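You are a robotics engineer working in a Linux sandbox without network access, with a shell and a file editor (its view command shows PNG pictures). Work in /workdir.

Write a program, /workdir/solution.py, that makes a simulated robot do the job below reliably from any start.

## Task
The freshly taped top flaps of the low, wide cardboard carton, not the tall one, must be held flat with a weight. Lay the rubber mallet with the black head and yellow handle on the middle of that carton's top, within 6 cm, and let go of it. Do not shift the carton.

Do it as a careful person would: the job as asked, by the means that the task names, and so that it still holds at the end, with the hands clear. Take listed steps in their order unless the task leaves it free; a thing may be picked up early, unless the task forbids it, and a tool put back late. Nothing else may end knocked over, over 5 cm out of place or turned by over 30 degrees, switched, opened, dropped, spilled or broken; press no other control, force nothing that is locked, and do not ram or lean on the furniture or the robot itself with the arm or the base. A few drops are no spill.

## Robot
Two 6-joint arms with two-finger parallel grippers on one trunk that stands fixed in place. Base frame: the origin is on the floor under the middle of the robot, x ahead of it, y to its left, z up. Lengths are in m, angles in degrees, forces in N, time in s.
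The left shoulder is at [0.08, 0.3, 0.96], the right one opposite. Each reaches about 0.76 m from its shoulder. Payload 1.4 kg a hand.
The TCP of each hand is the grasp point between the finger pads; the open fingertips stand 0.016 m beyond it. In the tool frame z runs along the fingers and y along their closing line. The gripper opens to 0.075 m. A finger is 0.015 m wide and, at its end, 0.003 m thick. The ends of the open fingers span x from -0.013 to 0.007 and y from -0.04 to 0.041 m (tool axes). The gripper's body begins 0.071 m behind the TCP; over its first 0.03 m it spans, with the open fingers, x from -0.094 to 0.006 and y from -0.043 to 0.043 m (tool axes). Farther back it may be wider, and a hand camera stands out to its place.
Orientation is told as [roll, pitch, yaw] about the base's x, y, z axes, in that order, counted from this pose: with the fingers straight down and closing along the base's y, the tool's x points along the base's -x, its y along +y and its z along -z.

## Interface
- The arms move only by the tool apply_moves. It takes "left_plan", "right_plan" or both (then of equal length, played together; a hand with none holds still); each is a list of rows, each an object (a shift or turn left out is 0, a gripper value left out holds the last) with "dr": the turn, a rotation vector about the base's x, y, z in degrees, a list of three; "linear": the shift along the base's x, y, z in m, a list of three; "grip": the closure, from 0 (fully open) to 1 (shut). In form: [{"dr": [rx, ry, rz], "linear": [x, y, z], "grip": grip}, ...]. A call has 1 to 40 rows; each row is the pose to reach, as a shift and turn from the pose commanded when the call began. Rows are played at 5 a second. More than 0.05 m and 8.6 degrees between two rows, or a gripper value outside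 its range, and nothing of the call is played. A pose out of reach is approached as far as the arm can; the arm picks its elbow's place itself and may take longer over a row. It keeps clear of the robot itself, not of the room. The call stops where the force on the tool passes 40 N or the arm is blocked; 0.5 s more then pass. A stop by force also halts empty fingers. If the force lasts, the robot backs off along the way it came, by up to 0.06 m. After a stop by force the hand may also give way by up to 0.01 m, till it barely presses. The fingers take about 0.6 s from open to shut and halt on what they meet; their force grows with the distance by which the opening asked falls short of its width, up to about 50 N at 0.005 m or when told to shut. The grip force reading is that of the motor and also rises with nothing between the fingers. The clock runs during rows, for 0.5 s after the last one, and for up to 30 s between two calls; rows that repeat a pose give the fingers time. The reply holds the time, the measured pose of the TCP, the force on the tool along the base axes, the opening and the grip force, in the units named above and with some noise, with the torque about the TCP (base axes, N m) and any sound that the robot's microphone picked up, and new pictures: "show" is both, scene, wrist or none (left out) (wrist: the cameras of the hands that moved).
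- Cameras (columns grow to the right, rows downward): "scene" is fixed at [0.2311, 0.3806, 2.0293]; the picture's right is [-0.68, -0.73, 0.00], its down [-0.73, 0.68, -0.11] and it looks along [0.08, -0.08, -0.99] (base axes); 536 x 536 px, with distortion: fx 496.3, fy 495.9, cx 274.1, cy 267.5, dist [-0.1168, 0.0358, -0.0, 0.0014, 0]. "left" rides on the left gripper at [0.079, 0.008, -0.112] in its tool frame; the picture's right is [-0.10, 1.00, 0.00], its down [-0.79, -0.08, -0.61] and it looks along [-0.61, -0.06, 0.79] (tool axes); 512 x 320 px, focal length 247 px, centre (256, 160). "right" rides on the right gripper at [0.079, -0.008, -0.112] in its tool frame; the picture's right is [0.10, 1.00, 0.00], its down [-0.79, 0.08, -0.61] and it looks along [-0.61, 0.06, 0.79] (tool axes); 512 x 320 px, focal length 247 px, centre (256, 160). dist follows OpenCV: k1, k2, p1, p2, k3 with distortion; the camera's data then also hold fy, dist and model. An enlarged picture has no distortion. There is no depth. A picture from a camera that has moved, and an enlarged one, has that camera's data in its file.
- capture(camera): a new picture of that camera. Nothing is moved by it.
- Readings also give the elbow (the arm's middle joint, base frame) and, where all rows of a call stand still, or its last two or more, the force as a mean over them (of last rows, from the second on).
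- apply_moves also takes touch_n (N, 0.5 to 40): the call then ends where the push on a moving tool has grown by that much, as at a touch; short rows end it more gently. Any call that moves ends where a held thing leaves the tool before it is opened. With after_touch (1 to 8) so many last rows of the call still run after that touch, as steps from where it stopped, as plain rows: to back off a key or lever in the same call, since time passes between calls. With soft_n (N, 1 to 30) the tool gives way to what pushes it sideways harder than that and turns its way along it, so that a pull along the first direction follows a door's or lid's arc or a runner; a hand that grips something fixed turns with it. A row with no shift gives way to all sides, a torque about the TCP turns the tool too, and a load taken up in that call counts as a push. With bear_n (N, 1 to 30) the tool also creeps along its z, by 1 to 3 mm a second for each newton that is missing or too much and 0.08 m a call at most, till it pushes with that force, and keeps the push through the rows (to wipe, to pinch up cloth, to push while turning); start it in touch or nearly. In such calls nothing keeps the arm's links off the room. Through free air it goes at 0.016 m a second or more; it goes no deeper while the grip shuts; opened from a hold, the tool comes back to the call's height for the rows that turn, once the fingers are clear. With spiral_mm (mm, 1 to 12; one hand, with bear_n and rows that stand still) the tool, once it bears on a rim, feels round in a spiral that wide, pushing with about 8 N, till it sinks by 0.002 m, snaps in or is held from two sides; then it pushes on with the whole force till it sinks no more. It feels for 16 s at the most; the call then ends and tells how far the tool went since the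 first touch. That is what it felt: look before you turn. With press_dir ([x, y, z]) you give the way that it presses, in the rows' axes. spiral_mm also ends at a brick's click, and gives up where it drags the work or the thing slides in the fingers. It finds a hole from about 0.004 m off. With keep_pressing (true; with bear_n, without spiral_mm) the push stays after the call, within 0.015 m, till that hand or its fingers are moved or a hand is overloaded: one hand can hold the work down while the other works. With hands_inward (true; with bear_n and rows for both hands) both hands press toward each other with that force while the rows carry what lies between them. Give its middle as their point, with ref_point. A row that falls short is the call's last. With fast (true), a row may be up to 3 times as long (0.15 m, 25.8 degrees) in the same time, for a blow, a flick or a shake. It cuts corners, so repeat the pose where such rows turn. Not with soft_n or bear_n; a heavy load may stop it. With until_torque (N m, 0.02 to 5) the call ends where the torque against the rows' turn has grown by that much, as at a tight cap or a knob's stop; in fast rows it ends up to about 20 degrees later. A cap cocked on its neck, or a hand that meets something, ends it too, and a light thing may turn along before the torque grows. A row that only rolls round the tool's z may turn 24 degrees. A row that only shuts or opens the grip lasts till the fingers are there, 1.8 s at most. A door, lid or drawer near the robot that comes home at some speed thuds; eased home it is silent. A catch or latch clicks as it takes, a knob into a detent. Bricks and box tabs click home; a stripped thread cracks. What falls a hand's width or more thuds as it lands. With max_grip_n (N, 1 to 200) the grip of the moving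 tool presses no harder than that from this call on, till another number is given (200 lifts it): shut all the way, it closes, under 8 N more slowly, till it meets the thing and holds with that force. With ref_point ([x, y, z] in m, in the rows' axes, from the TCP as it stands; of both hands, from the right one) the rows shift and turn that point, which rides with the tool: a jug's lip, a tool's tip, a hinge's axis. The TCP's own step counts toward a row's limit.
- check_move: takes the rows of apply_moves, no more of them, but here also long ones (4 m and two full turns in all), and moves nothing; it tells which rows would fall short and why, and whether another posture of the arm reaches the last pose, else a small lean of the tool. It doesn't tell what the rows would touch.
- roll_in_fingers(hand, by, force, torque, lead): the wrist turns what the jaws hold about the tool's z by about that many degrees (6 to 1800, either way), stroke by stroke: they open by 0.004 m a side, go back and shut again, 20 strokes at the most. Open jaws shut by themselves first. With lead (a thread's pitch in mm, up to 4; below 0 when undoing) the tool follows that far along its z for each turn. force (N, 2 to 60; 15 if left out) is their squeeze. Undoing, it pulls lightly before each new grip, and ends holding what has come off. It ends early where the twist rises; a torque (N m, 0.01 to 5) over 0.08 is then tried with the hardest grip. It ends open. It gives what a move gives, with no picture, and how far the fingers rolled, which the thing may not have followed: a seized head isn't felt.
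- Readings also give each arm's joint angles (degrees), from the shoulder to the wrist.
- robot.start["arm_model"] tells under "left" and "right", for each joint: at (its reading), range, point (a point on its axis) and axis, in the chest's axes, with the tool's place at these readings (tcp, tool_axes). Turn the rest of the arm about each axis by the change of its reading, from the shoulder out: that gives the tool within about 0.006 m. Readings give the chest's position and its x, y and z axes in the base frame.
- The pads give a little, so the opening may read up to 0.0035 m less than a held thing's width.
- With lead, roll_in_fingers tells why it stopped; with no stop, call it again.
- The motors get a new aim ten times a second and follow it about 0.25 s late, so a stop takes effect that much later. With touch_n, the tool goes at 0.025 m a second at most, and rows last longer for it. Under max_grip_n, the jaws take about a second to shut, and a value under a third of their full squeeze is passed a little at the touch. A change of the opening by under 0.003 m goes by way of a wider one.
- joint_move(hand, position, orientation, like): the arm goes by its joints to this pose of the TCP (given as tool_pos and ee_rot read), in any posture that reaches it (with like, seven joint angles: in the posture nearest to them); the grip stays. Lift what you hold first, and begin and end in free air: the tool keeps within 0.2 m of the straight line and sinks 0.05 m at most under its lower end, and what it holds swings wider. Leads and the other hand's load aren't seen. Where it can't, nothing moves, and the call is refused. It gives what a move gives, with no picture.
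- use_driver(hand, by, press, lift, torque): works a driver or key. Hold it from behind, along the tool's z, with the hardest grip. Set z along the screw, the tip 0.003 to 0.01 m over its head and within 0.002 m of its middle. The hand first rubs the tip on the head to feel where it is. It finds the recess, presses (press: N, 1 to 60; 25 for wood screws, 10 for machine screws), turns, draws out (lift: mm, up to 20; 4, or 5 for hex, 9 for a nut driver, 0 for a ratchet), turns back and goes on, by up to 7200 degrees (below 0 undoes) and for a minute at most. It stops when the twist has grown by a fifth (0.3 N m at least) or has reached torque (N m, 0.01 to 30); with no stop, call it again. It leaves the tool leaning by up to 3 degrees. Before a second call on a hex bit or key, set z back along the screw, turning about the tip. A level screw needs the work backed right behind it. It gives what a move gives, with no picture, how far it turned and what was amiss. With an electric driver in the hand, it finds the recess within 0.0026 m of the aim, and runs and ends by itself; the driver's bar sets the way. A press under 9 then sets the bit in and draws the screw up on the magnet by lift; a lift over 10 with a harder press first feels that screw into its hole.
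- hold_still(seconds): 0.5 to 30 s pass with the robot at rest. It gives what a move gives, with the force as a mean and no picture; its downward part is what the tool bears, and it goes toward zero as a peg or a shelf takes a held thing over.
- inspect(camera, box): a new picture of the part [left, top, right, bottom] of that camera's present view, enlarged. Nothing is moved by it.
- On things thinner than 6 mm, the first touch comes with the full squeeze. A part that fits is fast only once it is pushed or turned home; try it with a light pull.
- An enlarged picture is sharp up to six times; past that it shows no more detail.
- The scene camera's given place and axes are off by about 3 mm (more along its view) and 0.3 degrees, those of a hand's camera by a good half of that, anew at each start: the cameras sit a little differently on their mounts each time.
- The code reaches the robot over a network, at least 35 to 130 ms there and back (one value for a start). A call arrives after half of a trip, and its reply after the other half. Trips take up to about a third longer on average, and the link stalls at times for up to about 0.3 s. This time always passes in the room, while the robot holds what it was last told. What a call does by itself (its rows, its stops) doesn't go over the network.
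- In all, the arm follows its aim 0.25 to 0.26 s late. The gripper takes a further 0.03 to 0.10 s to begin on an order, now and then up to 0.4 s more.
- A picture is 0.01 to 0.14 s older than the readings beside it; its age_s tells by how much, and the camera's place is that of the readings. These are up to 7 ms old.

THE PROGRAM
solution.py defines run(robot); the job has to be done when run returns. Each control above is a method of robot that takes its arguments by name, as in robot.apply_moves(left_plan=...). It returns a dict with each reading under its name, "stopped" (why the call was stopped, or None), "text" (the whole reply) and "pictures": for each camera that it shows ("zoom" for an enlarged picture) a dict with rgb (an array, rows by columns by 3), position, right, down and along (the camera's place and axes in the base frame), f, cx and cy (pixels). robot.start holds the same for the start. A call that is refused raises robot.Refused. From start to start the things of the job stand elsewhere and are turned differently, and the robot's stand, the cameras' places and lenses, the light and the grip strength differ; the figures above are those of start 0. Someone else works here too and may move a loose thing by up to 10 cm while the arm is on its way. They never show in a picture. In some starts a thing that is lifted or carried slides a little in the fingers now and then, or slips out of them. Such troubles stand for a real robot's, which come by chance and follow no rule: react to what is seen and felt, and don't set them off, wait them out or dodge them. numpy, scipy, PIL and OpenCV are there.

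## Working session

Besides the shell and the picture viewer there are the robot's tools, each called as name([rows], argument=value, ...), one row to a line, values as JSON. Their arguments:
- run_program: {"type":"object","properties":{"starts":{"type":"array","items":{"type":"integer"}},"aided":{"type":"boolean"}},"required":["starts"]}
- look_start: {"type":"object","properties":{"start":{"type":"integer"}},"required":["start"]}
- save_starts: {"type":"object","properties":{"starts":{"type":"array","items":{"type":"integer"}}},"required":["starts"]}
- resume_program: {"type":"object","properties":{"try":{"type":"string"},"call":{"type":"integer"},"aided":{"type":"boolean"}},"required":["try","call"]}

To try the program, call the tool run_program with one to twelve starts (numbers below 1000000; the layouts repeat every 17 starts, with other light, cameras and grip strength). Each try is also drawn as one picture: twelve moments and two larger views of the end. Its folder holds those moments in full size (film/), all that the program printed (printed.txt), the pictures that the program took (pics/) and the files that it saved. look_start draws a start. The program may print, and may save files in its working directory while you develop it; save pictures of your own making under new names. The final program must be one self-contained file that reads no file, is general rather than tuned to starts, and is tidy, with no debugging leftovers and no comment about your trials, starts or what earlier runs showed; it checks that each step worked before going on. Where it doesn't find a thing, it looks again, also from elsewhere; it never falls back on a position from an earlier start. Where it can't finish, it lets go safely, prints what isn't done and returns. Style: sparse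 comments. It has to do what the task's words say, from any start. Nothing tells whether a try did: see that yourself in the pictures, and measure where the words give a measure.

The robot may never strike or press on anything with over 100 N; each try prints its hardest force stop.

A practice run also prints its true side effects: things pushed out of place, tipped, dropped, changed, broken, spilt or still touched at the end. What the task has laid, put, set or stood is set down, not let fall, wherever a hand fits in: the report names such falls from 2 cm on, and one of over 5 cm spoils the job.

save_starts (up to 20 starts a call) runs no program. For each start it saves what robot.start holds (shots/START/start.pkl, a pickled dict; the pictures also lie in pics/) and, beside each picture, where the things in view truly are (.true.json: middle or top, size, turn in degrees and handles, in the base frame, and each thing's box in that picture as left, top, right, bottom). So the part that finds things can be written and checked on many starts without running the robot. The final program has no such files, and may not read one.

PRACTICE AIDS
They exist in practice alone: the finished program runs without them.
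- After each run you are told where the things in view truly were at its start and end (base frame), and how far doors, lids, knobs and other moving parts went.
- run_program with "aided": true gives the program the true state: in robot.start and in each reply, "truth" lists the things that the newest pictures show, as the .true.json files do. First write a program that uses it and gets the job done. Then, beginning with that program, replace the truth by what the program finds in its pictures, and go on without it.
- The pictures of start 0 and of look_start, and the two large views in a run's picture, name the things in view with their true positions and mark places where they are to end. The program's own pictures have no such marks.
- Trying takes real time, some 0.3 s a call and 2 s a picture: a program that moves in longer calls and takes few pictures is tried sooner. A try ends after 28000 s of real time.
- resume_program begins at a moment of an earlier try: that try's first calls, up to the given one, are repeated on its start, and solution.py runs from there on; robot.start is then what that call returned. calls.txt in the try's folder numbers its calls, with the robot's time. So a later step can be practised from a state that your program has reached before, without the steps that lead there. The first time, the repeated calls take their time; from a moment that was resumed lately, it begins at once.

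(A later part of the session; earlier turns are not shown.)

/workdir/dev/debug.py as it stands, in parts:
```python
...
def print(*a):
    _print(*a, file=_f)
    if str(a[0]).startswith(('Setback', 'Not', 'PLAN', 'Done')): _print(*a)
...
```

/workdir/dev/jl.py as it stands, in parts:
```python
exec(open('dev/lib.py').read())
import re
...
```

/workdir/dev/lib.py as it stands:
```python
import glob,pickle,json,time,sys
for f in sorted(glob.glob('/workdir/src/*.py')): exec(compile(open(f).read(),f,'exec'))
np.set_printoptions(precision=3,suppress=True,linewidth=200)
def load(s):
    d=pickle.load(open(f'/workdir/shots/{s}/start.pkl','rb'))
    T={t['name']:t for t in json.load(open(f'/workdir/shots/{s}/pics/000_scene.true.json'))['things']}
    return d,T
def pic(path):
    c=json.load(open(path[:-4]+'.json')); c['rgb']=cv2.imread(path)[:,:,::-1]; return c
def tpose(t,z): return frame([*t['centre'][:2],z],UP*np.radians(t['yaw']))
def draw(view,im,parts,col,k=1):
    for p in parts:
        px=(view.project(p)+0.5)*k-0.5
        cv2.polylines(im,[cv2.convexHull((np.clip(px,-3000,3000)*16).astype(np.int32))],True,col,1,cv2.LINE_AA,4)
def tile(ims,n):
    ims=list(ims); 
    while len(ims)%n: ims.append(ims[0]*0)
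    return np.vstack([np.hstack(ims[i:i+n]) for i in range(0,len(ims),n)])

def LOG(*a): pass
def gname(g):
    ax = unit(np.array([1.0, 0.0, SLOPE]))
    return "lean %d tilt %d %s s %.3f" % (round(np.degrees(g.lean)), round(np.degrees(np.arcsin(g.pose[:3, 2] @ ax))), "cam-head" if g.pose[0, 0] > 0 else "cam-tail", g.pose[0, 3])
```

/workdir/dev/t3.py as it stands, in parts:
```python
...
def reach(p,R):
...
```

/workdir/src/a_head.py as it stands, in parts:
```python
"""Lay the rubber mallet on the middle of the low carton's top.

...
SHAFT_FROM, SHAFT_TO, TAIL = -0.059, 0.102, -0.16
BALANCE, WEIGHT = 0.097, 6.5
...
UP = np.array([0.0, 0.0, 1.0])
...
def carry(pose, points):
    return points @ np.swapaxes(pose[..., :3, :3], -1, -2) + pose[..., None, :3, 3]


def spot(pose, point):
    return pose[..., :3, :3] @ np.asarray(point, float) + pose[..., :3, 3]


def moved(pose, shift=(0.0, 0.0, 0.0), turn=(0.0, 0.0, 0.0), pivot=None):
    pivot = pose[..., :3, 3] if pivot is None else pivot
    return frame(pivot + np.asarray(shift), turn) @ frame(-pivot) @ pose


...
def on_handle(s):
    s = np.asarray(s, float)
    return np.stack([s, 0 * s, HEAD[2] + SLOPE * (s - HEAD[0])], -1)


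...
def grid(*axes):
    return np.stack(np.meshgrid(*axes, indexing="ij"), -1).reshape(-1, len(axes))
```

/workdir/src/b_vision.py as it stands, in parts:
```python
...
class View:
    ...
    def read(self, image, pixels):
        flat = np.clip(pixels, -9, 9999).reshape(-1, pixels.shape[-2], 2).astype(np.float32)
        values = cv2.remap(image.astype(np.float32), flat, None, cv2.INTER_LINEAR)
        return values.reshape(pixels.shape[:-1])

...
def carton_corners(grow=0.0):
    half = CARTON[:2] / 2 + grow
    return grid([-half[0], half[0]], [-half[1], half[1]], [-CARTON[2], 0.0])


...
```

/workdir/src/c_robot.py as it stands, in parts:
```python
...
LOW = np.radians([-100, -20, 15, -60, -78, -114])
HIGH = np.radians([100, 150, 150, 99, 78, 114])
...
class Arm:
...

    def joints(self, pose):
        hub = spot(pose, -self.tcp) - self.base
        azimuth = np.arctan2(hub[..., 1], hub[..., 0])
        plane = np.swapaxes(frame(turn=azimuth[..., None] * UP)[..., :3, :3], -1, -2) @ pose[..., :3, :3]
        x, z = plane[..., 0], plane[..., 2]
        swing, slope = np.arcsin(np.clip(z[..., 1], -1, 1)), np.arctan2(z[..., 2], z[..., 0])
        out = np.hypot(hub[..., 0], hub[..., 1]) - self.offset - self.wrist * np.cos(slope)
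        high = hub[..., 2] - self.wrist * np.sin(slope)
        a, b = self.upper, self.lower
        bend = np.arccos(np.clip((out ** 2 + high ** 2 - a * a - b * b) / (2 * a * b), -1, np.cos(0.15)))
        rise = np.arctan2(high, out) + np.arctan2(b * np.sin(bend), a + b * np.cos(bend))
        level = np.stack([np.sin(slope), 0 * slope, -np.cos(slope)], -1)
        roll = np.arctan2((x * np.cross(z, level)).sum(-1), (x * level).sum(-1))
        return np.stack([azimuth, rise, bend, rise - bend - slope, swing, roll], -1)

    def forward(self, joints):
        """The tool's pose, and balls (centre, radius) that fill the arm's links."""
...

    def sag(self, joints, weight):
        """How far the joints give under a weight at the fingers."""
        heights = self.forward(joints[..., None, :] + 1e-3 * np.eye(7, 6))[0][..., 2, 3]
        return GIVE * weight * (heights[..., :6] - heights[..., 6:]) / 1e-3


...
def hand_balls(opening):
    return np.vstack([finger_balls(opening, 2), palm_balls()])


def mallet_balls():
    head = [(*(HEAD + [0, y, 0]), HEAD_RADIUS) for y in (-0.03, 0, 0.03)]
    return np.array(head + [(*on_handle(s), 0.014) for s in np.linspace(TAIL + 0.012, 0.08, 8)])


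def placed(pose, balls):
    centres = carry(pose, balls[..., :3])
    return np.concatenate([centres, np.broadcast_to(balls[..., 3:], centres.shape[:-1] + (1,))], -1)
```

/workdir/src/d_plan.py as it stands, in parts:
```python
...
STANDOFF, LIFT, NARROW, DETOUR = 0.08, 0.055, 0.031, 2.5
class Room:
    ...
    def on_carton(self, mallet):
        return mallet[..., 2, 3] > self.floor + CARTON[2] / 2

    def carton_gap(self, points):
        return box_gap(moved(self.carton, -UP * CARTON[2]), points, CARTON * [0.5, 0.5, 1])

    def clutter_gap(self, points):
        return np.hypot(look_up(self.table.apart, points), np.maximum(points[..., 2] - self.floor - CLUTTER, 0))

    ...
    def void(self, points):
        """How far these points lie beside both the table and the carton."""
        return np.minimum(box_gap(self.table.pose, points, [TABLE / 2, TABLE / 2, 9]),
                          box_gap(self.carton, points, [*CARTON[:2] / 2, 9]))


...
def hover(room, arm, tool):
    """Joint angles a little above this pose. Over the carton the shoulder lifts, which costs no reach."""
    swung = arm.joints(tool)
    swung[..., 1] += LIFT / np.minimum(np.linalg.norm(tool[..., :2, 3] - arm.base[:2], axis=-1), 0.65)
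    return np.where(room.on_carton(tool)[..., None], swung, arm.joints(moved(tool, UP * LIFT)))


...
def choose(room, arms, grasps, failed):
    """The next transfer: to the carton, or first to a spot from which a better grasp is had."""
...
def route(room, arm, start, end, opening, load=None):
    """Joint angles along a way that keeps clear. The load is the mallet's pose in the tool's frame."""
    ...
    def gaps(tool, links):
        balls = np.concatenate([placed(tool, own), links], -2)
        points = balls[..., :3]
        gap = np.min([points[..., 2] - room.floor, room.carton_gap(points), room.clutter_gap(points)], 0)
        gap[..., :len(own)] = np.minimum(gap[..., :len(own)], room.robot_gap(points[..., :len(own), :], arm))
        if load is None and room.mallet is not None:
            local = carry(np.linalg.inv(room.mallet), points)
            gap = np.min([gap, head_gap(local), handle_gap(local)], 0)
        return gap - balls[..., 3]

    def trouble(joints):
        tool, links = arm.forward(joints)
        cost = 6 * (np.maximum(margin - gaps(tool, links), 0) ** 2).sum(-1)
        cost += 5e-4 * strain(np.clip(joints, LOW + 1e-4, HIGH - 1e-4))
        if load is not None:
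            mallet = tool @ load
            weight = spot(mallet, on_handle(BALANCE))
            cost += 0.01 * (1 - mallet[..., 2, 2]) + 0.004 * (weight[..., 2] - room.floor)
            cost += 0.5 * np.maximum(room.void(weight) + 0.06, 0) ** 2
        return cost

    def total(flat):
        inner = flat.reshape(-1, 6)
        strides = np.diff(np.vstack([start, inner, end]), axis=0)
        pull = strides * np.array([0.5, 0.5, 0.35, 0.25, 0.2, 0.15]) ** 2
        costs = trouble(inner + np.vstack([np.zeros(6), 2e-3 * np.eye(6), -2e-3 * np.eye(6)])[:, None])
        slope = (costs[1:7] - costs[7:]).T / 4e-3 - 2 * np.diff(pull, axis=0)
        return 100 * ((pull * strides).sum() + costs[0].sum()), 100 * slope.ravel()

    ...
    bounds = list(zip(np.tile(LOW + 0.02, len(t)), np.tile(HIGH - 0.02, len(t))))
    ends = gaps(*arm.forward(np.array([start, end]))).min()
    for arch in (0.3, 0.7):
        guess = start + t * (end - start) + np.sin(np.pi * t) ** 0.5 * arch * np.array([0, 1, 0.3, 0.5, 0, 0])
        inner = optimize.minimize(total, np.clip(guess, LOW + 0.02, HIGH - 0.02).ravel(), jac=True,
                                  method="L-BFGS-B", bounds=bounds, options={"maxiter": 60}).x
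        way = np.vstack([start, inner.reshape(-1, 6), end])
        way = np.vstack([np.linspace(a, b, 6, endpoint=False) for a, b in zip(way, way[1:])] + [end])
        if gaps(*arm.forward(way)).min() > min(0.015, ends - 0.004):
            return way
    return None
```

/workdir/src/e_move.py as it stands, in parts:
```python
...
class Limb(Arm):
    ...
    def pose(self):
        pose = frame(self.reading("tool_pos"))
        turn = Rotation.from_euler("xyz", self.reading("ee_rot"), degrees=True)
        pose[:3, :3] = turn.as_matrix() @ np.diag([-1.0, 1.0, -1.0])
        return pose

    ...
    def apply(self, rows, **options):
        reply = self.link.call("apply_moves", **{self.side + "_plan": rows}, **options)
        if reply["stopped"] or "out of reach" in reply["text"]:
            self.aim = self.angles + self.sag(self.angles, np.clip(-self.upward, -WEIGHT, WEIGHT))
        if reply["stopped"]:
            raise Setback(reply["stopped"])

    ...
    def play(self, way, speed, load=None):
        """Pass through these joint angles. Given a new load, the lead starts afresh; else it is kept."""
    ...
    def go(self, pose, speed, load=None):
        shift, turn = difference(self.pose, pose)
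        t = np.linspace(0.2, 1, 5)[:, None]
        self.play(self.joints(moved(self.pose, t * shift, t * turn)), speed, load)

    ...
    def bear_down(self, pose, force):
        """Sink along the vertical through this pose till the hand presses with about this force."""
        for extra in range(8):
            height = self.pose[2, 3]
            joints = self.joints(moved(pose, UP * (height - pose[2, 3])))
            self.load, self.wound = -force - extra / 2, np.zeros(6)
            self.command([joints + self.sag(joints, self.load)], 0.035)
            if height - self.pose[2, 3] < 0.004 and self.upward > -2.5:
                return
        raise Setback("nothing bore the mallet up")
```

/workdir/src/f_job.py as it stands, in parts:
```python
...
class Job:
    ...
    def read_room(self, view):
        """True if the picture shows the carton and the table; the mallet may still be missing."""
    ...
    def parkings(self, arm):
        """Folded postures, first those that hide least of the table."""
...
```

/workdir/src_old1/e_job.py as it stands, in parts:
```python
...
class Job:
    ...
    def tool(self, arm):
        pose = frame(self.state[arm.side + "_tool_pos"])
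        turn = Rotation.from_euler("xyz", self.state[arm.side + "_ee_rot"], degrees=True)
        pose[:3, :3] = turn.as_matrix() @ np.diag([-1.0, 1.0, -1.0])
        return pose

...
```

View /workdir/runs/016_start22/film.png

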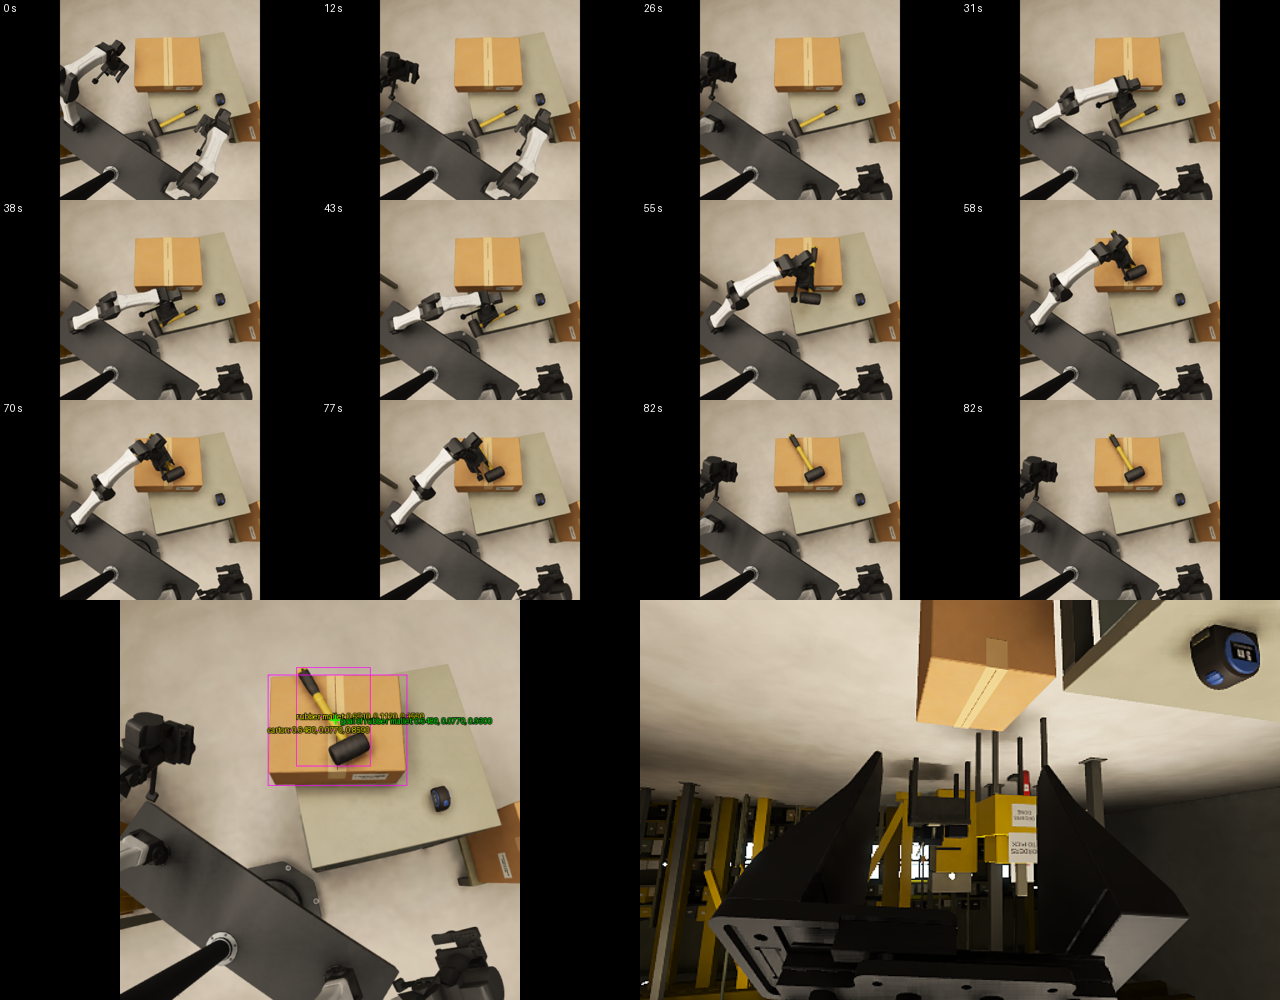

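```bash
cd /workdir; for d in runs/01[0-6]*; do if grep -q -E "out of reach|blocked|force on" $d/log.txt 2>/dev/null; then echo "== $d"; grep -v " T " $d/log.txt | grep -B1 -A2 -E "out of reach|blocked|force on" | sed -e 's/  */ /g' -e 's/\[ /[/g' -e 's/ \]/]/g' | cut -c1-330; fi; done | head -120
```

```text
== runs/010_start11
 30 t46 l n2 [-3 -1 12] [0 -1 0] -> [773 131 983] [65 -8 -106] F [10 -2 -5] gap 0.0174 
 31 t47 l n2 [-2 -1 14] [-1 -1 0] -> [768 129 978] [63 -8 -105] F [-3 2 -2] gap 0.0173 stopped in row 2 (left hand): the arm was blocked; the commanded pose is now the measured one
Trying again: the left arm was stopped: stopped in row 2 (left hand): the arm was blocked; the commanded pose is now the measured one
 32 t49 l n2 [0 0 0] [0 0 0] -> [766 130 975] [63 -8 -105] F [-4 1 -2] gap 0.0399 
 33 capture scene
== runs/010_start16
 SIGHT True ag 0.44 [0.72 0.6] shift [1. -7. 15.] turn [1. 0.2 -6.7] spread [8. 8. 4. 49. 49. 9.]
 33 t48 l n4 [-17 -12 24] [0 0 0] -> [480 -124 955] [46 -16 -80] F [-2 4 0] gap 0.0406 left hand out of reach, approached as far as the arm can: row 2 (row 2: the arm is stretched; short by 0.007 m and 0.0 degrees)
 34 t49 l n3 [-11 -8 15] [0 0 0] -> [476 -126 956] [46 -16 -80] F [-2 3 0] gap 0.0406 left hand out of reach, approached as far as the arm can: row 2 (row 2: the arm can't take that pose from this posture; short by 0.008 m and 0.0 degrees)
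 35 t54 l n19 [-148 354 74] [-44 15 40] -> [328 228 1028] [1 -39 -16] F [2 -3 3] gap 0.0406 
 36 capture scene
== runs/010_start7
 22 t37 r n5 [11 1 33] [1 -5 0] -> [550 -186 851] [56 -20 -71] F [3 0 -10] gap 0.0211 
 23 t39 r n4 [12 2 27] [1 -5 0] -> [548 -186 847] [54 -20 -70] F [0 0 -1] gap 0.0211 stopped in row 4 (right hand): the arm was blocked; the commanded pose is now the measured one
Trying again: the right arm was stopped: stopped in row 4 (right hand): the arm was blocked; the commanded pose is now the measured one
 24 t40 r n2 [0 0 0] [0 0 0] -> [553 -185 853] [56 -21 -71] F [0 0 -2] gap 0.0401 
 25 capture scene
--
 59 t90 r n1 [-3 -2 -2] [1 1 -1] -> [646 37 1000] [58 -20 -84] F [7 5 -2] gap 0.0208 
 60 t91 r n1 [-1 0 7] [1 -1 0] -> [639 36 981] [54 -21 -82] F [0 -1 -2] gap 0.0208 stopped in row 1 (right hand): the arm was blocked; the commanded pose is now the measured one
Trying again: the right arm was stopped: stopped in row 1 (right hand): the arm was blocked; the commanded pose is now the measured one
 61 t92 r n2 [0 0 0] [0 0 0] -> [640 36 986] [55 -21 -82] F [-4 -3 -2] gap 0.0399 
 62 capture scene
== runs/011_start0
 5 t22 l n25 [270 -128 -16] [35 36 -114] -> [444 426 1014] [31 -9 -68] F [-6 0 -2] gap 0.0663 G 0.0 lag [4 -1 1] q [-0.4 -0.7 -0.9 0.2 0.1 0.5] 
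 6 t26 l n25 [27 -242 -133] [33 21 -116] -> [478 238 910] [9 3 -128] F [-4 0 -1] gap 0.0663 G 0.1 lag [-3 -56 -29] q [-3.7 -4.1 0.1 2.2 1.3 54.4] left hand out of reach, approached as far as the arm can: row 13 (row 13: joint 6 at its end (1 is at the shoulder); short by 0.003 m and 5.0 degrees)
 7 t28 l n17 [-3 -56 -29] [9 3 -58] -> [466 218 886] [4 3 -132] F [-4 0 0] gap 0.0663 G 0.0 lag [6 -92 -34] q [-4.1 -10.7 -10. 4.1 5.3 -252.1] left hand out of reach, approached as far as the arm can: row 7 (row 7: joint 6 at its end (1 is at the shoulder); short by 0.002 m and 3.0 degrees)
 8 t30 l n16 [9 -35 -5] [4 1 -54] -> [464 219 885] [3 3 -132] F [-4 1 -1] gap 0.0663 G 0.0 lag [17 -129 -38] q [-6.5 -20.2 -25.5 5.1 6.2 -200.] left hand out of reach, approached as far as the arm can: row 7 (row 7: joint 6 at its end (1 is at the shoulder); short by 0.004 m and 8.0 degrees)
Trying the left arm did not arrive
 9 t31 l n2 [0 0 0] [0 0 0] -> [464 219 885] [3 3 -132] F [-4 1 -1] gap 0.0663 G 0.1 lag [16 -129 -38] q [-6.5 -20.2 -25.4 5.1 6.2 -200.] 
--
 19 t54 l n24 [271 -88 -7] [32 36 -111] -> [447 461 1030] [30 -7 -66] F [-6 -2 -4] gap 0.0663 G 0.1 lag [18 -126 -36] q [-10.6 5.9 16.1 -6.8 9.5 -205.3] 
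 20 t57 l n24 [66 -210 -148] [30 23 -113] -> [526 288 931] [15 3 -120] F [-2 0 1] gap 0.0663 G 0.1 lag [5 -164 -85] q [-14.1 -36.6 -46.8 17.2 7.9 -148.5] left hand out of reach, approached as far as the arm can: row 11 (row 11: joint 6 at its end (1 is at the shoulder); short by 0.002 m and 3.0 degrees)
 21 t59 l n18 [-9 -39 -49] [14 7 -61] -> [504 273 891] [6 2 -123] F [-4 -1 0] gap 0.0663 G 0.1 lag [18 -188 -95] q [-21.5 -51.1 -72.2 24.9 11. -97.1] left hand out of reach, approached as far as the arm can: row 8 (row 8: joint 6 at its end (1 is at the shoulder); short by 0.004 m and 8.0 degrees)
 22 t62 l n17 [13 -24 -9] [6 1 -59] -> [503 272 891] [5 1 -123] F [-4 0 -1] gap 0.0663 G 0.0 lag [32 -211 -104] q [-25.9 -34.7 -36. -1.5 11. -41.8] left hand out of reach, approached as far as the arm can: row 7 (row 7: joint 6 at its end (1 is at the shoulder); short by 0.004 m and 7.0 degrees)
Trying the left arm did not arrive
 23 t62 l n2 [0 0 0] [0 0 0] -> [503 272 891] [5 1 -123] F [-4 -1 0] gap 0.0663 G 0.1 lag [32 -211 -104] q [-25.9 -34.7 -36. -1.5 11. -41.8] 
--
 33 t85 l n24 [286 -89 -5] [31 36 -111] -> [464 461 1034] [30 -8 -66] F [-8 -1 -5] gap 0.0663 G 0.0 lag [31 -209 -102] q [-34.5 -14.5 3.5 -11.2 25.4 -49.8] 
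 34 t88 l n24 [67 -212 -151] [31 23 -113] -> [535 291 927] [13 2 -120] F [-5 0 -2] gap 0.0663 G 0.1 lag [26 -250 -146] q [-27.1 -30.2 -17.7 -11.2 7.1 16.4] left hand out of reach, approached as far as the arm can: row 11 (row 11: joint 6 at its end (1 is at the shoulder); short by 0.002 m and 4.0 degrees)
 35 t90 l n18 [-3 -42 -44] [13 5 -62] -> [520 280 900] [6 2 -122] F [-5 1 0] gap 0.0663 G 0.1 lag [39 -282 -162] q [-23.8 -44.7 -45.7 4.1 3.8 -280.9] left hand out of reach, approached as far as the arm can: row 7 (row 7: joint 6 at its end (1 is at the shoulder); short by 0.002 m and 3.0 degrees)
 36 t93 l n17 [12 -32 -17] [6 2 -60] -> [520 278 900] [5 3 -123] F [-1 0 0] gap 0.0663 G 0.0 lag [52 -312 -179] q [-22.6 -56.1 -66.4 13.5 4.3 -220.1] left hand out of reach, approached as far as the arm can: row 7 (row 7: joint 6 at its end (1 is at the shoulder); short by 0.004 m and 7.0 degrees)
Trying the left arm did not arrive
 37 t94 l n2 [0 0 0] [0 0 0] -> [520 278 900] [5 3 -123] F [-1 0 0] gap 0.0663 G 0.1 lag [52 -312 -179] q [-22.6 -56.1 -66.4 13.5 4.3 -220.1] 
--
 47 t117 l n24 [280 -84 -7] [30 37 -111] -> [458 469 1034] [29 -7 -65] F [-5 -2 -4] gap 0.0663 G 0.1 lag [51 -313 -177] q [-39.1 -14.9 24. -31.6 17.8 -235.2] 
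 48 t120 l n24 [83 -219 -151] [29 22 -114] -> [542 293 928] [13 3 -120] F [-4 0 0] gap 0.0663 G 0.2 lag [49 -356 -222] q [-27.9 -59.2 -63.7 14.3 7.6 -165.9] left hand out of reach, approached as far as the arm can: row 11 (row 11: joint 6 at its end (1 is at the shoulder); short by 0.002 m and 4.0 degrees)
 49 t122 l n18 [0 -45 -45] [12 6 -62] -> [534 283 904] [6 3 -122] F [-2 0 1] gap 0.0663 G 0.1 lag [58 -391 -243] q [-33.4 -59.5 -62.1 11.6 10.5 -111.5] left hand out of reach, approached as far as the arm can: row 7 (row 7: joint 6 at its end (1 is at the shoulder); short by 0.002 m and 3.0 degrees)
 50 t124 l n17 [9 -36 -21] [6 3 -60] -> [533 283 904] [6 3 -122] F [-2 0 0] gap 0.0663 G 0.1 lag [68 -427 -263] q [-38.2 -61.7 -62. 3.1 11.8 -54.9] left hand out of reach, approached as far as the arm can: row 7 (row 7: joint 6 at its end (1 is at the shoulder); short by 0.004 m and 8.0 degrees)
Trying the left arm did not arrive
 51 t126 l n2 [0 0 0] [0 0 0] -> [533 283 904] [6 3 -122] F [-3 0 1] gap 0.0663 G 0.0 lag [68 -427 -263] q [-38.2 -61.7 -62. 3.1 11.8 -54.9] 
== runs/012_start2
 39 t51 l n3 [-6 -1 -9] [0 1 0] -> [442 298 808] [0 -13 14] F [1 2 10] gap 0.0224 G 30.5 lag [-26 -4 -25] q [-0.5 -2.9 2. 1. -0.2 -0.7] 
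 40 t52 l n2 [0 0 0] [0 0 0] -> [444 299 811] [0 -13 14] F [1 0 -1] gap 0.0659 G 0.0 lag [-27 -5 -28] q [-0.6 -3.2 2.2 0.7 -0.4 -0.7] left hand out of reach, approached as far as the arm can: row 1 (row 1: the arm can't take that pose from this posture; short by 0.0 m and 6.0 degrees)
 41 capture scene
 42 t54 l n4 [1 0 20] [0 0 0] -> [440 297 812] [-1 -18 14] F [5 1 0] gap 0.0659 G 0.0 lag [5 2 18] q [0.7 -2.4 -9.1 11.5 -0.9 0.5] 
--
127 t154 l n3 [-5 -1 -9] [0 1 0] -> [425 302 809] [0 -12 11] F [-1 0 8] gap 0.0223 G 20.0 lag [14 4 9] q [0.7 -4.1 -9.1 8.1 -0.3 0.4] 
128 t157 l n2 [0 0 0] [0 0 0] -> [425 302 811] [0 -13 11] F [0 0 -1] gap 0.0659 G 0.0 lag [14 4 7] q [0.7 -4.4 -9. 7.9 -0.3 0.4] left hand out of reach, approached as far as the arm can: row 1 (row 1: the arm can't take that pose from this posture; short by 0.0 m and 3.0 degrees)
129 capture scene
130 t158 l n4 [1 0 20] [0 0 0] -> [416 302 811] [0 -13 11] F [4 0 0] gap 0.0659 G 0.1 lag [10 1 20] q [0.1 -0.1 -5.6 6.3 -0. -0.] 
--
172 t207 l n3 [-6 -1 -9] [0 1 0] -> [425 305 809] [0 -13 10] F [2 0 13] gap 0.0224 G 20.2 lag [-8 -2 -5] q [-0.2 -2.9 -3.3 5.1 -0.1 -0.] 
173 t209 l n2 [0 0 0] [0 0 0] -> [426 305 812] [0 -13 10] F [0 -1 0] gap 0.0658 G 0.0 lag [-8 -2 -8] q [-0.2 -3.3 -3. 4.6 -0.3 0.] left hand out of reach, approached as far as the arm can: row 1 (row 1: the arm can't take that pose from this posture; short by 0.0 m and 5.0 degrees)
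174 capture scene
175 t211 l n4 [1 0 20] [0 0 0] -> [423 305 812] [0 -17 10] F [6 -1 2] gap 0.0655 G 0.0 lag [3 1 20] q [0.2 -1.3 -7.7 10.4 -0.3 0.1] 
== runs/013_start16
 SIGHT True ag 0.54 [0.92 0.89] shift [3. -5. -6.] turn [-1. 1.7 -1.9] spread [1. 3. 2. 8. 16. 8.]
 30 t49 l n3 [-2 14 18] [3 -2 -1] -> [738 93 969] [56 -7 -111] F [-4 1 -2] gap 0.0207 G 57.0 lag [17 1 98] q [0.2 3.8 -2. -8.8 1.2 2.6] stopped in row 3 (left hand): the arm was blocked; the commanded pose is now the measured one
 31 t51 l n6 [6 1 41] [0 -6 1] -> [739 94 970] [56 -6 -110] F [-10 4 -5] gap 0.0206 G 56.7 lag [5 0 39] q [-0. 2.8 1.1 -3.5 0.4 0.7] 
 32 t53 l n5 [5 0 39] [-1 -5 0] -> [748 93 1003] [61 -5 -111] F [-7 2 -7] gap 0.0206 G 56.9 lag [1 0 46] q [-0.1 4.5 3.6 -5. 0.6 1.1] 
== runs/015_start1
 30 t70 l n2 [2 -1 3] [-1 -1 0] -> [702 41 956] [-54 4 61] F [10 -3 3] gap 0.0199 G 8.2 lag [-8 4 -24] q [0. -0.3 2. 1.4 0.6 1.6] 
 31 t72 l n2 [0 0 0] [0 0 0] -> [707 39 968] [-57 5 61] F [2 0 2] gap 0.0497 G 0.1 lag [-13 6 -36] q [0. -0.6 2. 4. 0.9 2.4] left hand out of reach, approached as far as the arm can: row 1 (row 1: the arm is stretched; short by 0.0 m and 4.0 degrees)
 32 t74 l n7 [-16 11 31] [-1 -2 0] -> [684 52 968] [-58 4 60] F [14 -4 1] gap 0.0497 G 0.0 lag [8 -2 31] q [-0. -1.7 -9.5 6.9 0.1 -0.1] 
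 33 t76 l n5 [-14 11 26] [1 2 1] -> [665 66 979] [-54 5 61] F [2 -2 -2] gap 0.0503 G 0.1 lag [12 -4 47] q [-0.2 -1.7 -11.3 6. 0.4 -0.5] 
== runs/015_start14
 70 t161 r n1 [2 0 1] [0 -1 0] -> [665 -222 955] [-44 2 72] F [7 2 5] gap 0.021 G 8.3 lag [-7 -1 -17] q [-0. -0.6 1.3 1.2 0.6 -0.4] 
 71 t162 r n2 [0 0 0] [0 0 0] -> [672 -222 965] [-47 2 71] F [2 1 1] gap 0.0496 G 0.0 lag [-13 -1 -27] q [-0.1 -0.7 1.7 3.4 1.8 -0.3] right hand out of reach, approached as far as the arm can: row 1 (row 1: the arm can't take that pose from this posture; short by 0.0 m and 4.0 degrees)
 72 t164 r n6 [-19 6 26] [0 -1 0] -> [646 -219 966] [-47 2 71] F [9 2 2] gap 0.0496 G 0.0 lag [7 3 26] q [0.2 -2.3 -9.5 6.3 -0.5 -0.1] 
 73 t166 r n6 [-10 9 40] [1 -1 0] -> [632 -209 994] [-45 2 71] F [11 5 1] gap 0.05 G 0.1 lag [12 2 38] q [0. -2.9 -11.9 5.4 -1. -0.2] 
== runs/016_start18
 44 t105 l n2 [3 -2 10] [-1 -2 0] -> [717 40 957] [-54 11 76] F [-14 5 0] gap 0.0203 G 5.1 lag [-6 2 -26] q [-0.1 -0.9 1.2 1.5 0.5 0.8] 
 45 t106 l n2 [0 0 0] [0 0 0] -> [724 40 968] [-57 11 76] F [3 -1 1] gap 0.0501 G 0.0 lag [-13 2 -38] q [-0.2 -1.1 1.2 4.1 0.5 1.1] left hand out of reach, approached as far as the arm can: row 1 (row 1: the arm is stretched; short by 0.0 m and 4.0 degrees)
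 46 t108 l n6 [-19 2 27] [-1 -2 0] -> [699 45 969] [-59 11 76] F [14 -3 1] gap 0.0499 G 0.0 lag [5 -3 27] q [-0.1 -0.9 -8. 7.2 0. 0.2] 
 47 t110 l n5 [-21 3 24] [1 3 -1] -> [673 50 969] [-52 10 76] F [10 -2 -1] gap 0.0502 G 0.1 lag [10 -5 50] q [-0.1 -0.2 -8.8 5. -0.2 -0.3] 
== runs/016_start22
 29 t66 l n1 [2 -1 2] [-1 -1 0] -> [618 28 965] [-34 5 60] F [2 0 3] gap 0.0224 G 6.1 lag [-9 5 -13] q [-0.2 0.5 2.1 1.5 1.6 1.1] 
 30 t67 l n2 [0 0 0] [0 0 0] -> [623 26 987] [-38 4 60] F [-35 11 -9] gap 0.0504 G 0.1 lag [-14 7 -35] q [-0.4 -1.8 0.8 4.1 2. 1.2] left hand out of reach, approached as far as the arm can: row 1 (row 1: the arm can't take that pose from this posture; short by 0.0 m and 4.0 degrees)
 31 t70 l n12 [-20 16 -17] [3 5 0] -> [600 41 960] [-30 5 61] F [12 -4 3] gap 0.0505 G 0.0 lag [3 1 10] q [0.1 1.6 1.4 -1.6 0.3 0.4] 
 32 t73 l n9 [-8 6 68] [-3 -7 0] -> [594 47 1026] [-38 4 60] F [12 -5 4] gap 0.0505 G 0.1 lag [1 1 12] q [0.2 0.8 -0.6 -0.1 -0.4 0.2] 
```

```bash
cd /workdir; cat > dev/sub.py <<'E'
def sub(f,a,b):
    f='/workdir/src/'+f; s=open(f).read(); assert s.count(a)==1,(f,a,s.count(a)); open(f,'w').write(s.replace(a,b))
E
python3 - <<'E'
exec(open('dev/sub.py').read())
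sub('c_robot.py','''    def joints(self, pose):
''','''    def joints(self, pose, least_bend=0.1):
''')
sub('c_robot.py',"-1, np.cos(0.15)))","-1, np.cos(least_bend)))")
sub('c_robot.py','''    def sag(self, joints, weight):''','''    def raised(self, pose, height):
        """Joint angles this far above a pose, lifted by the shoulder alone, which costs no reach."""
        joints = self.joints(pose)
        joints[..., 1] += height / np.linalg.norm(pose[..., :2, 3] - self.base[:2], axis=-1)
        return joints

    def sag(self, joints, weight):''')
sub('d_plan.py','''    """Joint angles a little above this pose. Over the carton the shoulder lifts, which costs no reach."""
    swung = arm.joints(tool)
    swung[..., 1] += LIFT / np.minimum(np.linalg.norm(tool[..., :2, 3] - arm.base[:2], axis=-1), 0.65)
    return np.where(room.on_carton(tool)[..., None], swung, arm.joints(moved(tool, UP * LIFT)))
''','''    return np.where(room.on_carton(tool)[..., None], arm.raised(tool, LIFT + 0.01), arm.joints(moved(tool, UP * LIFT)))
''')
sub('e_move.py','''        self.play(self.joints(moved(self.pose, t * shift, t * turn)), speed, load)''','''        self.play(self.joints(moved(self.pose, t * shift, t * turn), LOW[2]), speed, load)''')
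sub('e_move.py','''        """Sink along the vertical through this pose till''','''        """Sink through this pose till''')
sub('e_move.py','''            joints = self.joints(moved(pose, UP * (height - pose[2, 3])))
''','''            joints = self.raised(pose, height - pose[2, 3])
''')
sub('e_move.py','''        if reply["stopped"] or "out of reach" in reply["text"]:
''','''        if reply["stopped"] or np.abs(self.aim - self.angles).max() > 0.25:
''')
sub('d_plan.py','''        gap = np.min([points[..., 2] - room.floor, room.carton_gap(points), room.clutter_gap(points)], 0)
''','''        gap = np.min([points[..., 2] - room.floor, room.carton_gap(points - UP * droop) + droop,
                      room.clutter_gap(points)], 0)
''')
E
grep -n "def route" -A14 src/d_plan.py
```

```text
178:def route(room, arm, start, end, opening, load=None):
179-    """Joint angles along a way that keeps clear. The load is the mallet's pose in the tool's frame."""
180-    own, margin = hand_balls(opening), 0.055 if load is None else 0.065
181-    if load is not None:
182-        own = np.vstack([own, placed(load, mallet_balls())])
183-
184-    def gaps(tool, links):
185-        balls = np.concatenate([placed(tool, own), links], -2)
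186-        points = balls[..., :3]
187-        gap = np.min([points[..., 2] - room.floor, room.carton_gap(points - UP * droop) + droop,
188-                      room.clutter_gap(points)], 0)
189-        gap[..., :len(own)] = np.minimum(gap[..., :len(own)], room.robot_gap(points[..., :len(own), :], arm))
190-        if load is None and room.mallet is not None:
191-            local = carry(np.linalg.inv(room.mallet), points)
192-            gap = np.min([gap, head_gap(local), handle_gap(local)], 0)
```

```bash
cd /workdir; python3 - <<'E'
exec(open('dev/sub.py').read())
sub('d_plan.py','''    own, margin = hand_balls(opening), 0.055 if load is None else 0.065
    if load is not None:
        own = np.vstack([own, placed(load, mallet_balls())])
''','''    own, margin, droop = hand_balls(opening), 0.055, 0.0
    if load is not None:
        own, margin, droop = np.vstack([own, placed(load, mallet_balls())]), 0.045, 0.02
''')
sub('d_plan.py','''        points = balls[..., :3]
        gap = np.min([points[..., 2] - room.floor, room.carton_gap(points - UP * droop) + droop,
                      room.clutter_gap(points)], 0)
''','''        points = balls[..., :3] - UP * droop
        gap = np.min([points[..., 2] - room.floor, room.carton_gap(points), room.clutter_gap(points)], 0)
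''')
sub('d_plan.py',"cost += 0.5 * np.maximum(room.void(weight) + 0.06, 0) ** 2","cost += 0.3 * np.maximum(room.void(weight) + 0.15, 0) ** 2")
E
cat > dev/t12.py <<'E'
# offline: plans and carry routes drawn from above
exec(open('dev/lib.py').read())
from multiprocessing import Pool
class R: pass
def one(s):
    d,T=load(s); r=R(); r.start=d; J=Job(r)
    assert J.read_room(J.view)
    for a in J.arms: J.room.parked[a]=J.parkings(a)[0]
    if J.room.mallet is None: J.room.mallet=tpose(T['rubber mallet'],J.room.floor)
    t0=time.time(); p=choose(J.room,J.arms,J.grasps,[]); room=J.room; arm=p.arm
    way=route(room,arm,hover(room,arm,p.mallet@p.grasp.pose),hover(room,arm,p.goal@p.grasp.pose),0.02,np.linalg.inv(p.grasp.pose))
    im=np.full((400,400,3),255,np.uint8)
    px=lambda q:(np.stack([(0.8-q[...,1]+(0 if room.carton[1,3]>.35 else -0.35))*400,(1.1-q[...,0])*400],-1)).round().astype(np.int32)
    cv2.polylines(im,[cv2.convexHull(px(carry(room.table.pose,grid([-.295,.295],[-.295,.295],[0]))))],True,(90,90,90))
    cv2.polylines(im,[cv2.convexHull(px(carry(room.carton,carton_corners())))],True,(0,120,200),2)
    info=''
    if way is not None:
        M=arm.forward(way)[0]@np.linalg.inv(p.grasp.pose)
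        for m in M[::6]:
            h=np.clip((m[2,3]-room.floor)/.22,0,1); col=(int(255*(1-h)),0,int(255*h))
            cv2.polylines(im,[px(carry(m,on_handle([TAIL,.131])))],False,col); cv2.circle(im,tuple(px(spot(m,on_handle(BALANCE))).tolist()),3,col,-1)
        b=placed(M,mallet_balls()); info='gap %.3f top %.3f void %.3f'%((room.carton_gap(b[...,:3])-b[...,3]).min(),M[:,2,3].max()-room.floor,room.void(spot(M,on_handle(BALANCE))).max())
    cv2.putText(im,f'{s} {arm.side} {gname(p.grasp)[:18]}',(2,16),0,.5,(0,0,0)); print(s,arm.side,gname(p.grasp),info,'%.1fs'%(time.time()-t0))
    return im
with Pool(4) as P: ims=P.map(one,[int(a) for a in sys.argv[1:]] or range(17))
cv2.imwrite('v.png',cv2.resize(tile(ims,6),None,fx=.75,fy=.75,interpolation=cv2.INTER_AREA))
E
python3 dev/t12.py
```

```text
0 left lean 0 tilt 28 cam-tail s 0.075 gap 0.032 top 0.207 void -0.061 13.4s
1 left lean 54 tilt 0 cam-head s 0.087 gap 0.044 top 0.205 void -0.039 10.4s
8 left lean 24 tilt 28 cam-tail s 0.069 gap 0.042 top 0.207 void -0.064 13.4s
9 left lean 12 tilt -28 cam-head s 0.075  13.9s
4 left lean -34 tilt -9 cam-head s 0.083 gap 0.044 top 0.213 void -0.055 13.8s
5 left lean 34 tilt 0 cam-head s 0.087 gap 0.042 top 0.205 void -0.019 12.9s
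12 right lean 44 tilt 18 cam-head s 0.083 gap 0.043 top 0.205 void -0.059 13.8s
13 left lean 0 tilt -40 cam-head s 0.069 gap 0.042 top 0.233 void -0.083 11.4s
6 right lean 44 tilt -9 cam-head s 0.081 gap 0.056 top 0.209 void -0.068 16.9s
7 right lean 44 tilt 18 cam-head s 0.083 gap 0.017 top 0.206 void -0.086 14.7s
14 left lean 12 tilt -9 cam-head s 0.085 gap 0.033 top 0.188 void -0.039 14.4s
15 right lean 0 tilt 28 cam-tail s 0.075 gap 0.040 top 0.082 void -0.119 9.6s
2 left lean -24 tilt 0 cam-head s 0.087 gap 0.050 top 0.210 void -0.101 15.8s
3 left lean -54 tilt -18 cam-head s 0.075 gap 0.031 top 0.207 void -0.097 11.4s
10 left lean -12 tilt -9 cam-head s 0.085 gap 0.045 top 0.216 void -0.117 10.4s
11 left lean -54 tilt -18 cam-head s 0.075 gap 0.052 top 0.209 void -0.022 8.3s
16 right lean -44 tilt -9 cam-head s 0.081 gap 0.050 top 0.211 void -0.032 3.2s
```

View /workdir/v.png

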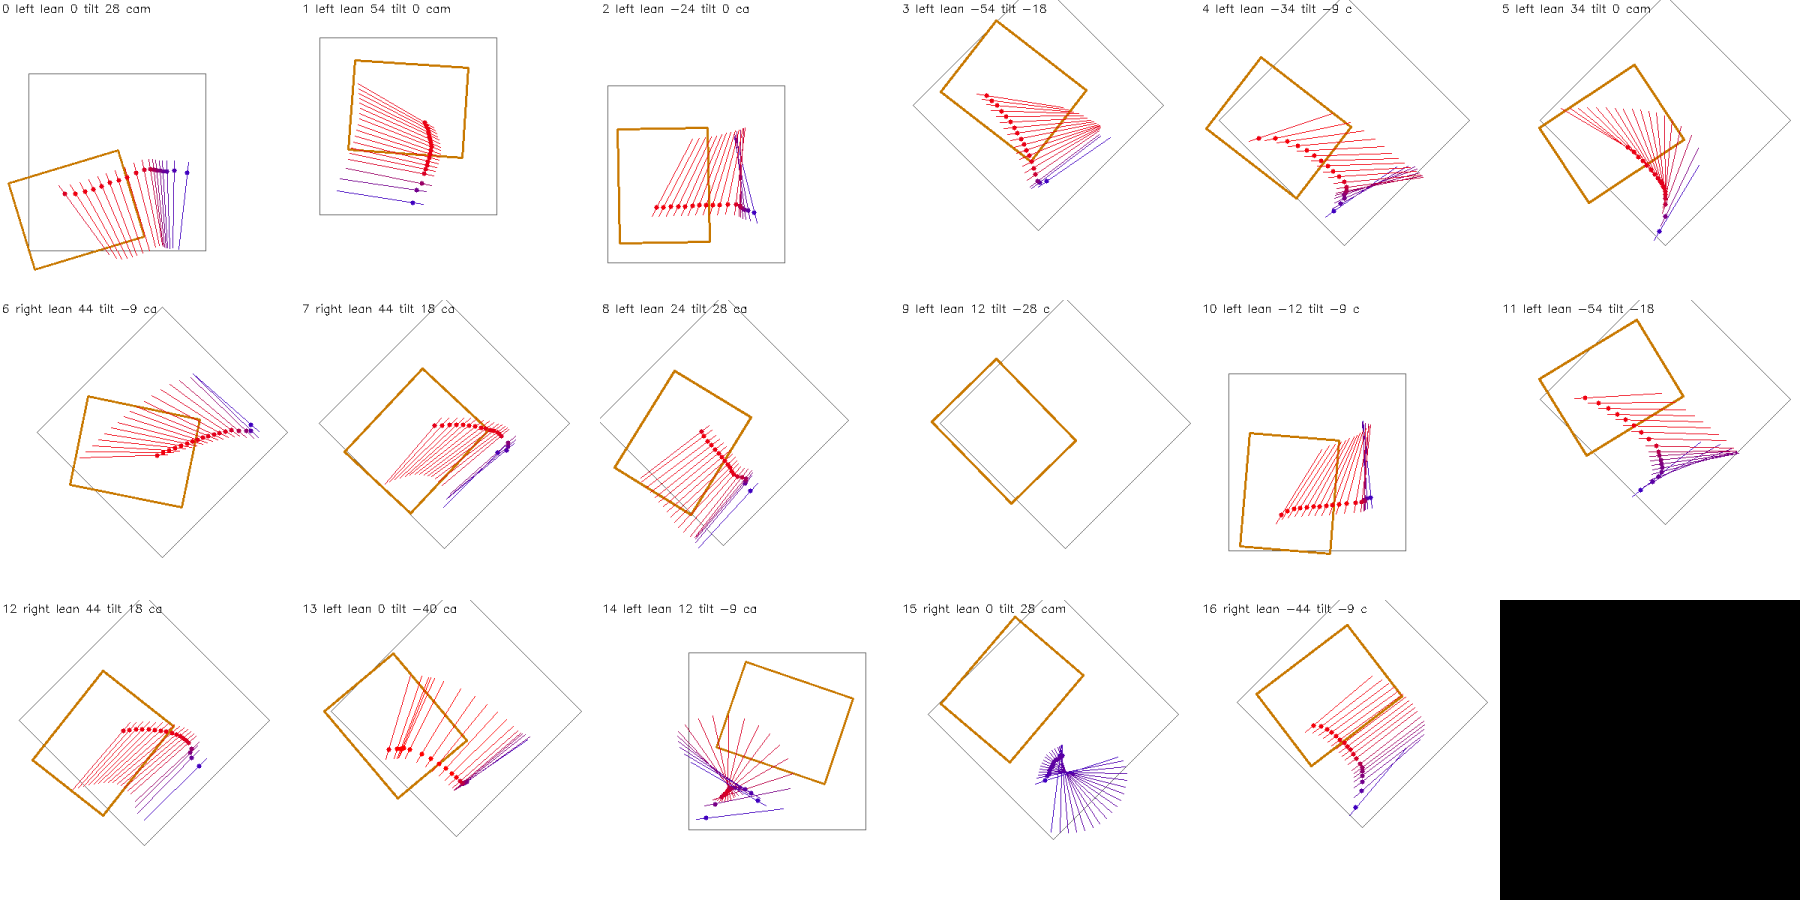

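```bash
cd /workdir; cat > dev/t13.py <<'E'
exec(open('dev/lib.py').read())
src=open('src/d_plan.py').read()
src=src.replace("        if gaps(*arm.forward(way)).min() >","        G=gaps(*arm.forward(way)); print(arch,ends,G.min(),np.unravel_index(G.argmin(),G.shape),G.shape,total(inner)[0]); print(np.degrees(way[::6]).round().T, G.min(1)[::3])\n        if gaps(*arm.forward(way)).min() >")
exec(src)
class R: pass
s=int(sys.argv[1])
d,T=load(s); r=R(); r.start=d; J=Job(r); J.read_room(J.view)
for a in J.arms: J.room.parked[a]=J.parkings(a)[0]
if J.room.mallet is None: J.room.mallet=tpose(T['rubber mallet'],J.room.floor)
p=choose(J.room,J.arms,J.grasps,[]); room=J.room; arm=p.arm
way=route(room,arm,hover(room,arm,p.mallet@p.grasp.pose),hover(room,arm,p.goal@p.grasp.pose),0.02,np.linalg.inv(p.grasp.pose))
E
python3 dev/t13.py 9
```

```text
0.3 0.031 0.006775841815437845 (np.int64(2), np.int64(33)) (103, 51) 2.9908475330569138
[[-50. -46. -44. -43. -43. -43. -42. -42. -41. -40. -39. -37. -35. -33. -29. -26. -22. -20.]
 [ 31.  34.  34.  35.  35.  36.  37.  38.  40.  41.  42.  43.  44.  45.  46.  46.  47.  47.]
 [ 31.  28.  28.  29.  29.  29.  29.  28.  28.  28.  28.  28.  27.  26.  26.  27.  27.  29.]
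 [ 64.  61.  62.  62.  62.  62.  63.  62.  63.  63.  64.  64.  65.  65.  66.  67.  70.  74.]
 [ -6.  -2.  -1.  -1.  -2.  -3.  -4.  -4.  -4.  -3.  -3.  -3.  -3.  -2.  -0.   1.   3.   2.]
 [-15. -13. -13. -14. -15. -15. -16. -19. -23. -26. -28. -31. -32. -32. -32. -32. -30. -31.]] [0.031 0.007 0.043 0.043 0.045 0.045 0.045 0.046 0.045 0.045 0.045 0.044 0.044 0.043 0.044 0.043 0.044 0.043 0.044 0.044 0.045 0.044 0.044 0.043 0.043 0.042 0.043 0.043 0.044 0.044 0.044 0.044 0.043
 0.039 0.035]
0.7 0.031 0.006740484132687475 (np.int64(2), np.int64(33)) (103, 51) 3.0150120522737507
[[-50. -46. -44. -44. -43. -43. -42. -42. -41. -40. -39. -38. -36. -34. -31. -28. -24. -20.]
 [ 31.  34.  35.  35.  36.  37.  38.  39.  40.  41.  42.  43.  44.  45.  46.  46.  47.  47.]
 [ 31.  28.  29.  29.  29.  29.  29.  28.  28.  28.  28.  28.  27.  27.  27.  27.  27.  29.]
 [ 64.  61.  62.  62.  62.  62.  62.  62.  62.  63.  63.  64.  65.  65.  66.  67.  69.  74.]
 [ -6.  -2.  -0.  -0.  -1.  -2.  -3.  -3.  -2.  -2.  -2.  -2.  -2.  -2.  -2.  -1.   0.   2.]
 [-15. -13. -14. -14. -14. -15. -17. -21. -25. -28. -30. -32. -34. -34. -34. -34. -33. -31.]] [0.031 0.007 0.043 0.043 0.045 0.049 0.047 0.047 0.046 0.046 0.046 0.044 0.045 0.044 0.045 0.044 0.045 0.044 0.045 0.045 0.045 0.044 0.044 0.043 0.044 0.043 0.043 0.042 0.044 0.044 0.044 0.044 0.044
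 0.039 0.035]
```

```bash
cd /workdir; python3 - <<'E'
s=open('src/d_plan.py').read()
i=s.index("    def total(flat):")
s=s[:i]+'''    knots = np.linspace(0, 1, 14)
    blend = np.array([np.interp(np.linspace(0, 1, 53), knots, row) for row in np.eye(len(knots))]).T

    def total(flat):
        corners = np.vstack([start, flat.reshape(-1, 6), end])
        strides = np.diff(corners, axis=0)
        pull = strides * np.array([0.5, 0.5, 0.35, 0.25, 0.2, 0.15]) ** 2
        costs = trouble(blend[1::2] @ corners + 2e-3 * np.vstack([np.zeros(6), np.eye(6), -np.eye(6)])[:, None])
        slope = blend[1::2, 1:-1].T @ (costs[1:7] - costs[7:]).T / 4e-3 - 4 * np.diff(pull, axis=0)
        return 50 * (2 * (pull * strides).sum() + costs[0].sum()), 50 * slope.ravel()

    t = knots[1:-1, None]
    bounds = list(zip(np.tile(LOW + 0.02, len(t)), np.tile(HIGH - 0.02, len(t))))
    least = min(0.015 - droop / 2, gaps(*arm.forward(np.array([start, end]))).min() - 0.004)
    for arch in (0.3, 0.7, 0.1):
        guess = start + t * (end - start) + np.sin(np.pi * t) ** 0.5 * arch * np.array([0, 1, 0.3, 0.5, 0, 0])
        inner = optimize.minimize(total, np.clip(guess, LOW + 0.02, HIGH - 0.02).ravel(), jac=True,
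                                  method="L-BFGS-B", bounds=bounds, options={"maxiter": 60}).x
        way = blend @ np.vstack([start, inner.reshape(-1, 6), end])
        if gaps(*arm.forward(way)).min() > least:
            return way
    return None
'''
open('src/d_plan.py','w').write(s)
E
sed -i 's/M\[::6\]/M[::3]/' dev/t12.py; python3 dev/t12.py
```

```text
2 left lean -24 tilt 0 cam-head s 0.087 gap 0.051 top 0.214 void -0.101 15.1s
3 left lean -54 tilt -18 cam-head s 0.075 gap 0.031 top 0.207 void -0.097 9.7s
8 left lean 24 tilt 28 cam-tail s 0.069 gap 0.042 top 0.220 void -0.064 15.2s
9 left lean 12 tilt -28 cam-head s 0.075 gap 0.053 top 0.243 void -0.049 14.2s
0 left lean 0 tilt 28 cam-tail s 0.075 gap 0.032 top 0.217 void -0.061 15.0s
1 left lean 54 tilt 0 cam-head s 0.087 gap 0.047 top 0.207 void -0.039 12.6s
12 right lean 44 tilt 18 cam-head s 0.083 gap 0.048 top 0.209 void -0.059 13.8s
13 left lean 0 tilt -40 cam-head s 0.069 gap 0.042 top 0.235 void -0.083 13.7s
6 right lean 44 tilt -9 cam-head s 0.081 gap 0.056 top 0.212 void -0.068 17.8s
7 right lean 44 tilt 18 cam-head s 0.083 gap 0.017 top 0.211 void -0.085 14.1s
14 left lean 12 tilt -9 cam-head s 0.085 gap 0.016 top 0.106 void -0.009 16.4s
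15 right lean 0 tilt 28 cam-tail s 0.075 gap 0.040 top 0.085 void -0.119 10.8s
```

```bash
cd /workdir; sed -i "s/'%.1fs'%(time.time()-t0))/'%.1fs'%(time.time()-t0),flush=True)/" dev/t12.py; python3 dev/t12.py | sort -n
```

```text
0 left lean 0 tilt 28 cam-tail s 0.075 gap 0.032 top 0.217 void -0.061 13.3s
1 left lean 54 tilt 0 cam-head s 0.087 gap 0.047 top 0.207 void -0.039 11.9s
2 left lean -24 tilt 0 cam-head s 0.087 gap 0.051 top 0.214 void -0.101 15.1s
3 left lean -54 tilt -18 cam-head s 0.075 gap 0.031 top 0.207 void -0.097 12.5s
4 left lean -34 tilt -9 cam-head s 0.083 gap 0.047 top 0.217 void -0.055 11.4s
5 left lean 34 tilt 0 cam-head s 0.087 gap 0.054 top 0.207 void -0.019 15.4s
6 right lean 44 tilt -9 cam-head s 0.081 gap 0.056 top 0.212 void -0.068 15.9s
7 right lean 44 tilt 18 cam-head s 0.083 gap 0.017 top 0.211 void -0.085 15.9s
8 left lean 24 tilt 28 cam-tail s 0.069 gap 0.042 top 0.220 void -0.064 15.1s
9 left lean 12 tilt -28 cam-head s 0.075 gap 0.053 top 0.243 void -0.049 14.5s
10 left lean -12 tilt -9 cam-head s 0.085 gap 0.046 top 0.220 void -0.117 13.0s
11 left lean -54 tilt -18 cam-head s 0.075 gap 0.057 top 0.210 void -0.022 10.8s
12 right lean 44 tilt 18 cam-head s 0.083 gap 0.048 top 0.209 void -0.059 14.3s
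13 left lean 0 tilt -40 cam-head s 0.069 gap 0.042 top 0.235 void -0.083 13.2s
14 left lean 12 tilt -9 cam-head s 0.085 gap 0.016 top 0.106 void -0.009 15.5s
15 right lean 0 tilt 28 cam-tail s 0.075 gap 0.040 top 0.085 void -0.119 11.6s
16 right lean -44 tilt -9 cam-head s 0.081 gap 0.052 top 0.211 void -0.032 5.2s
```

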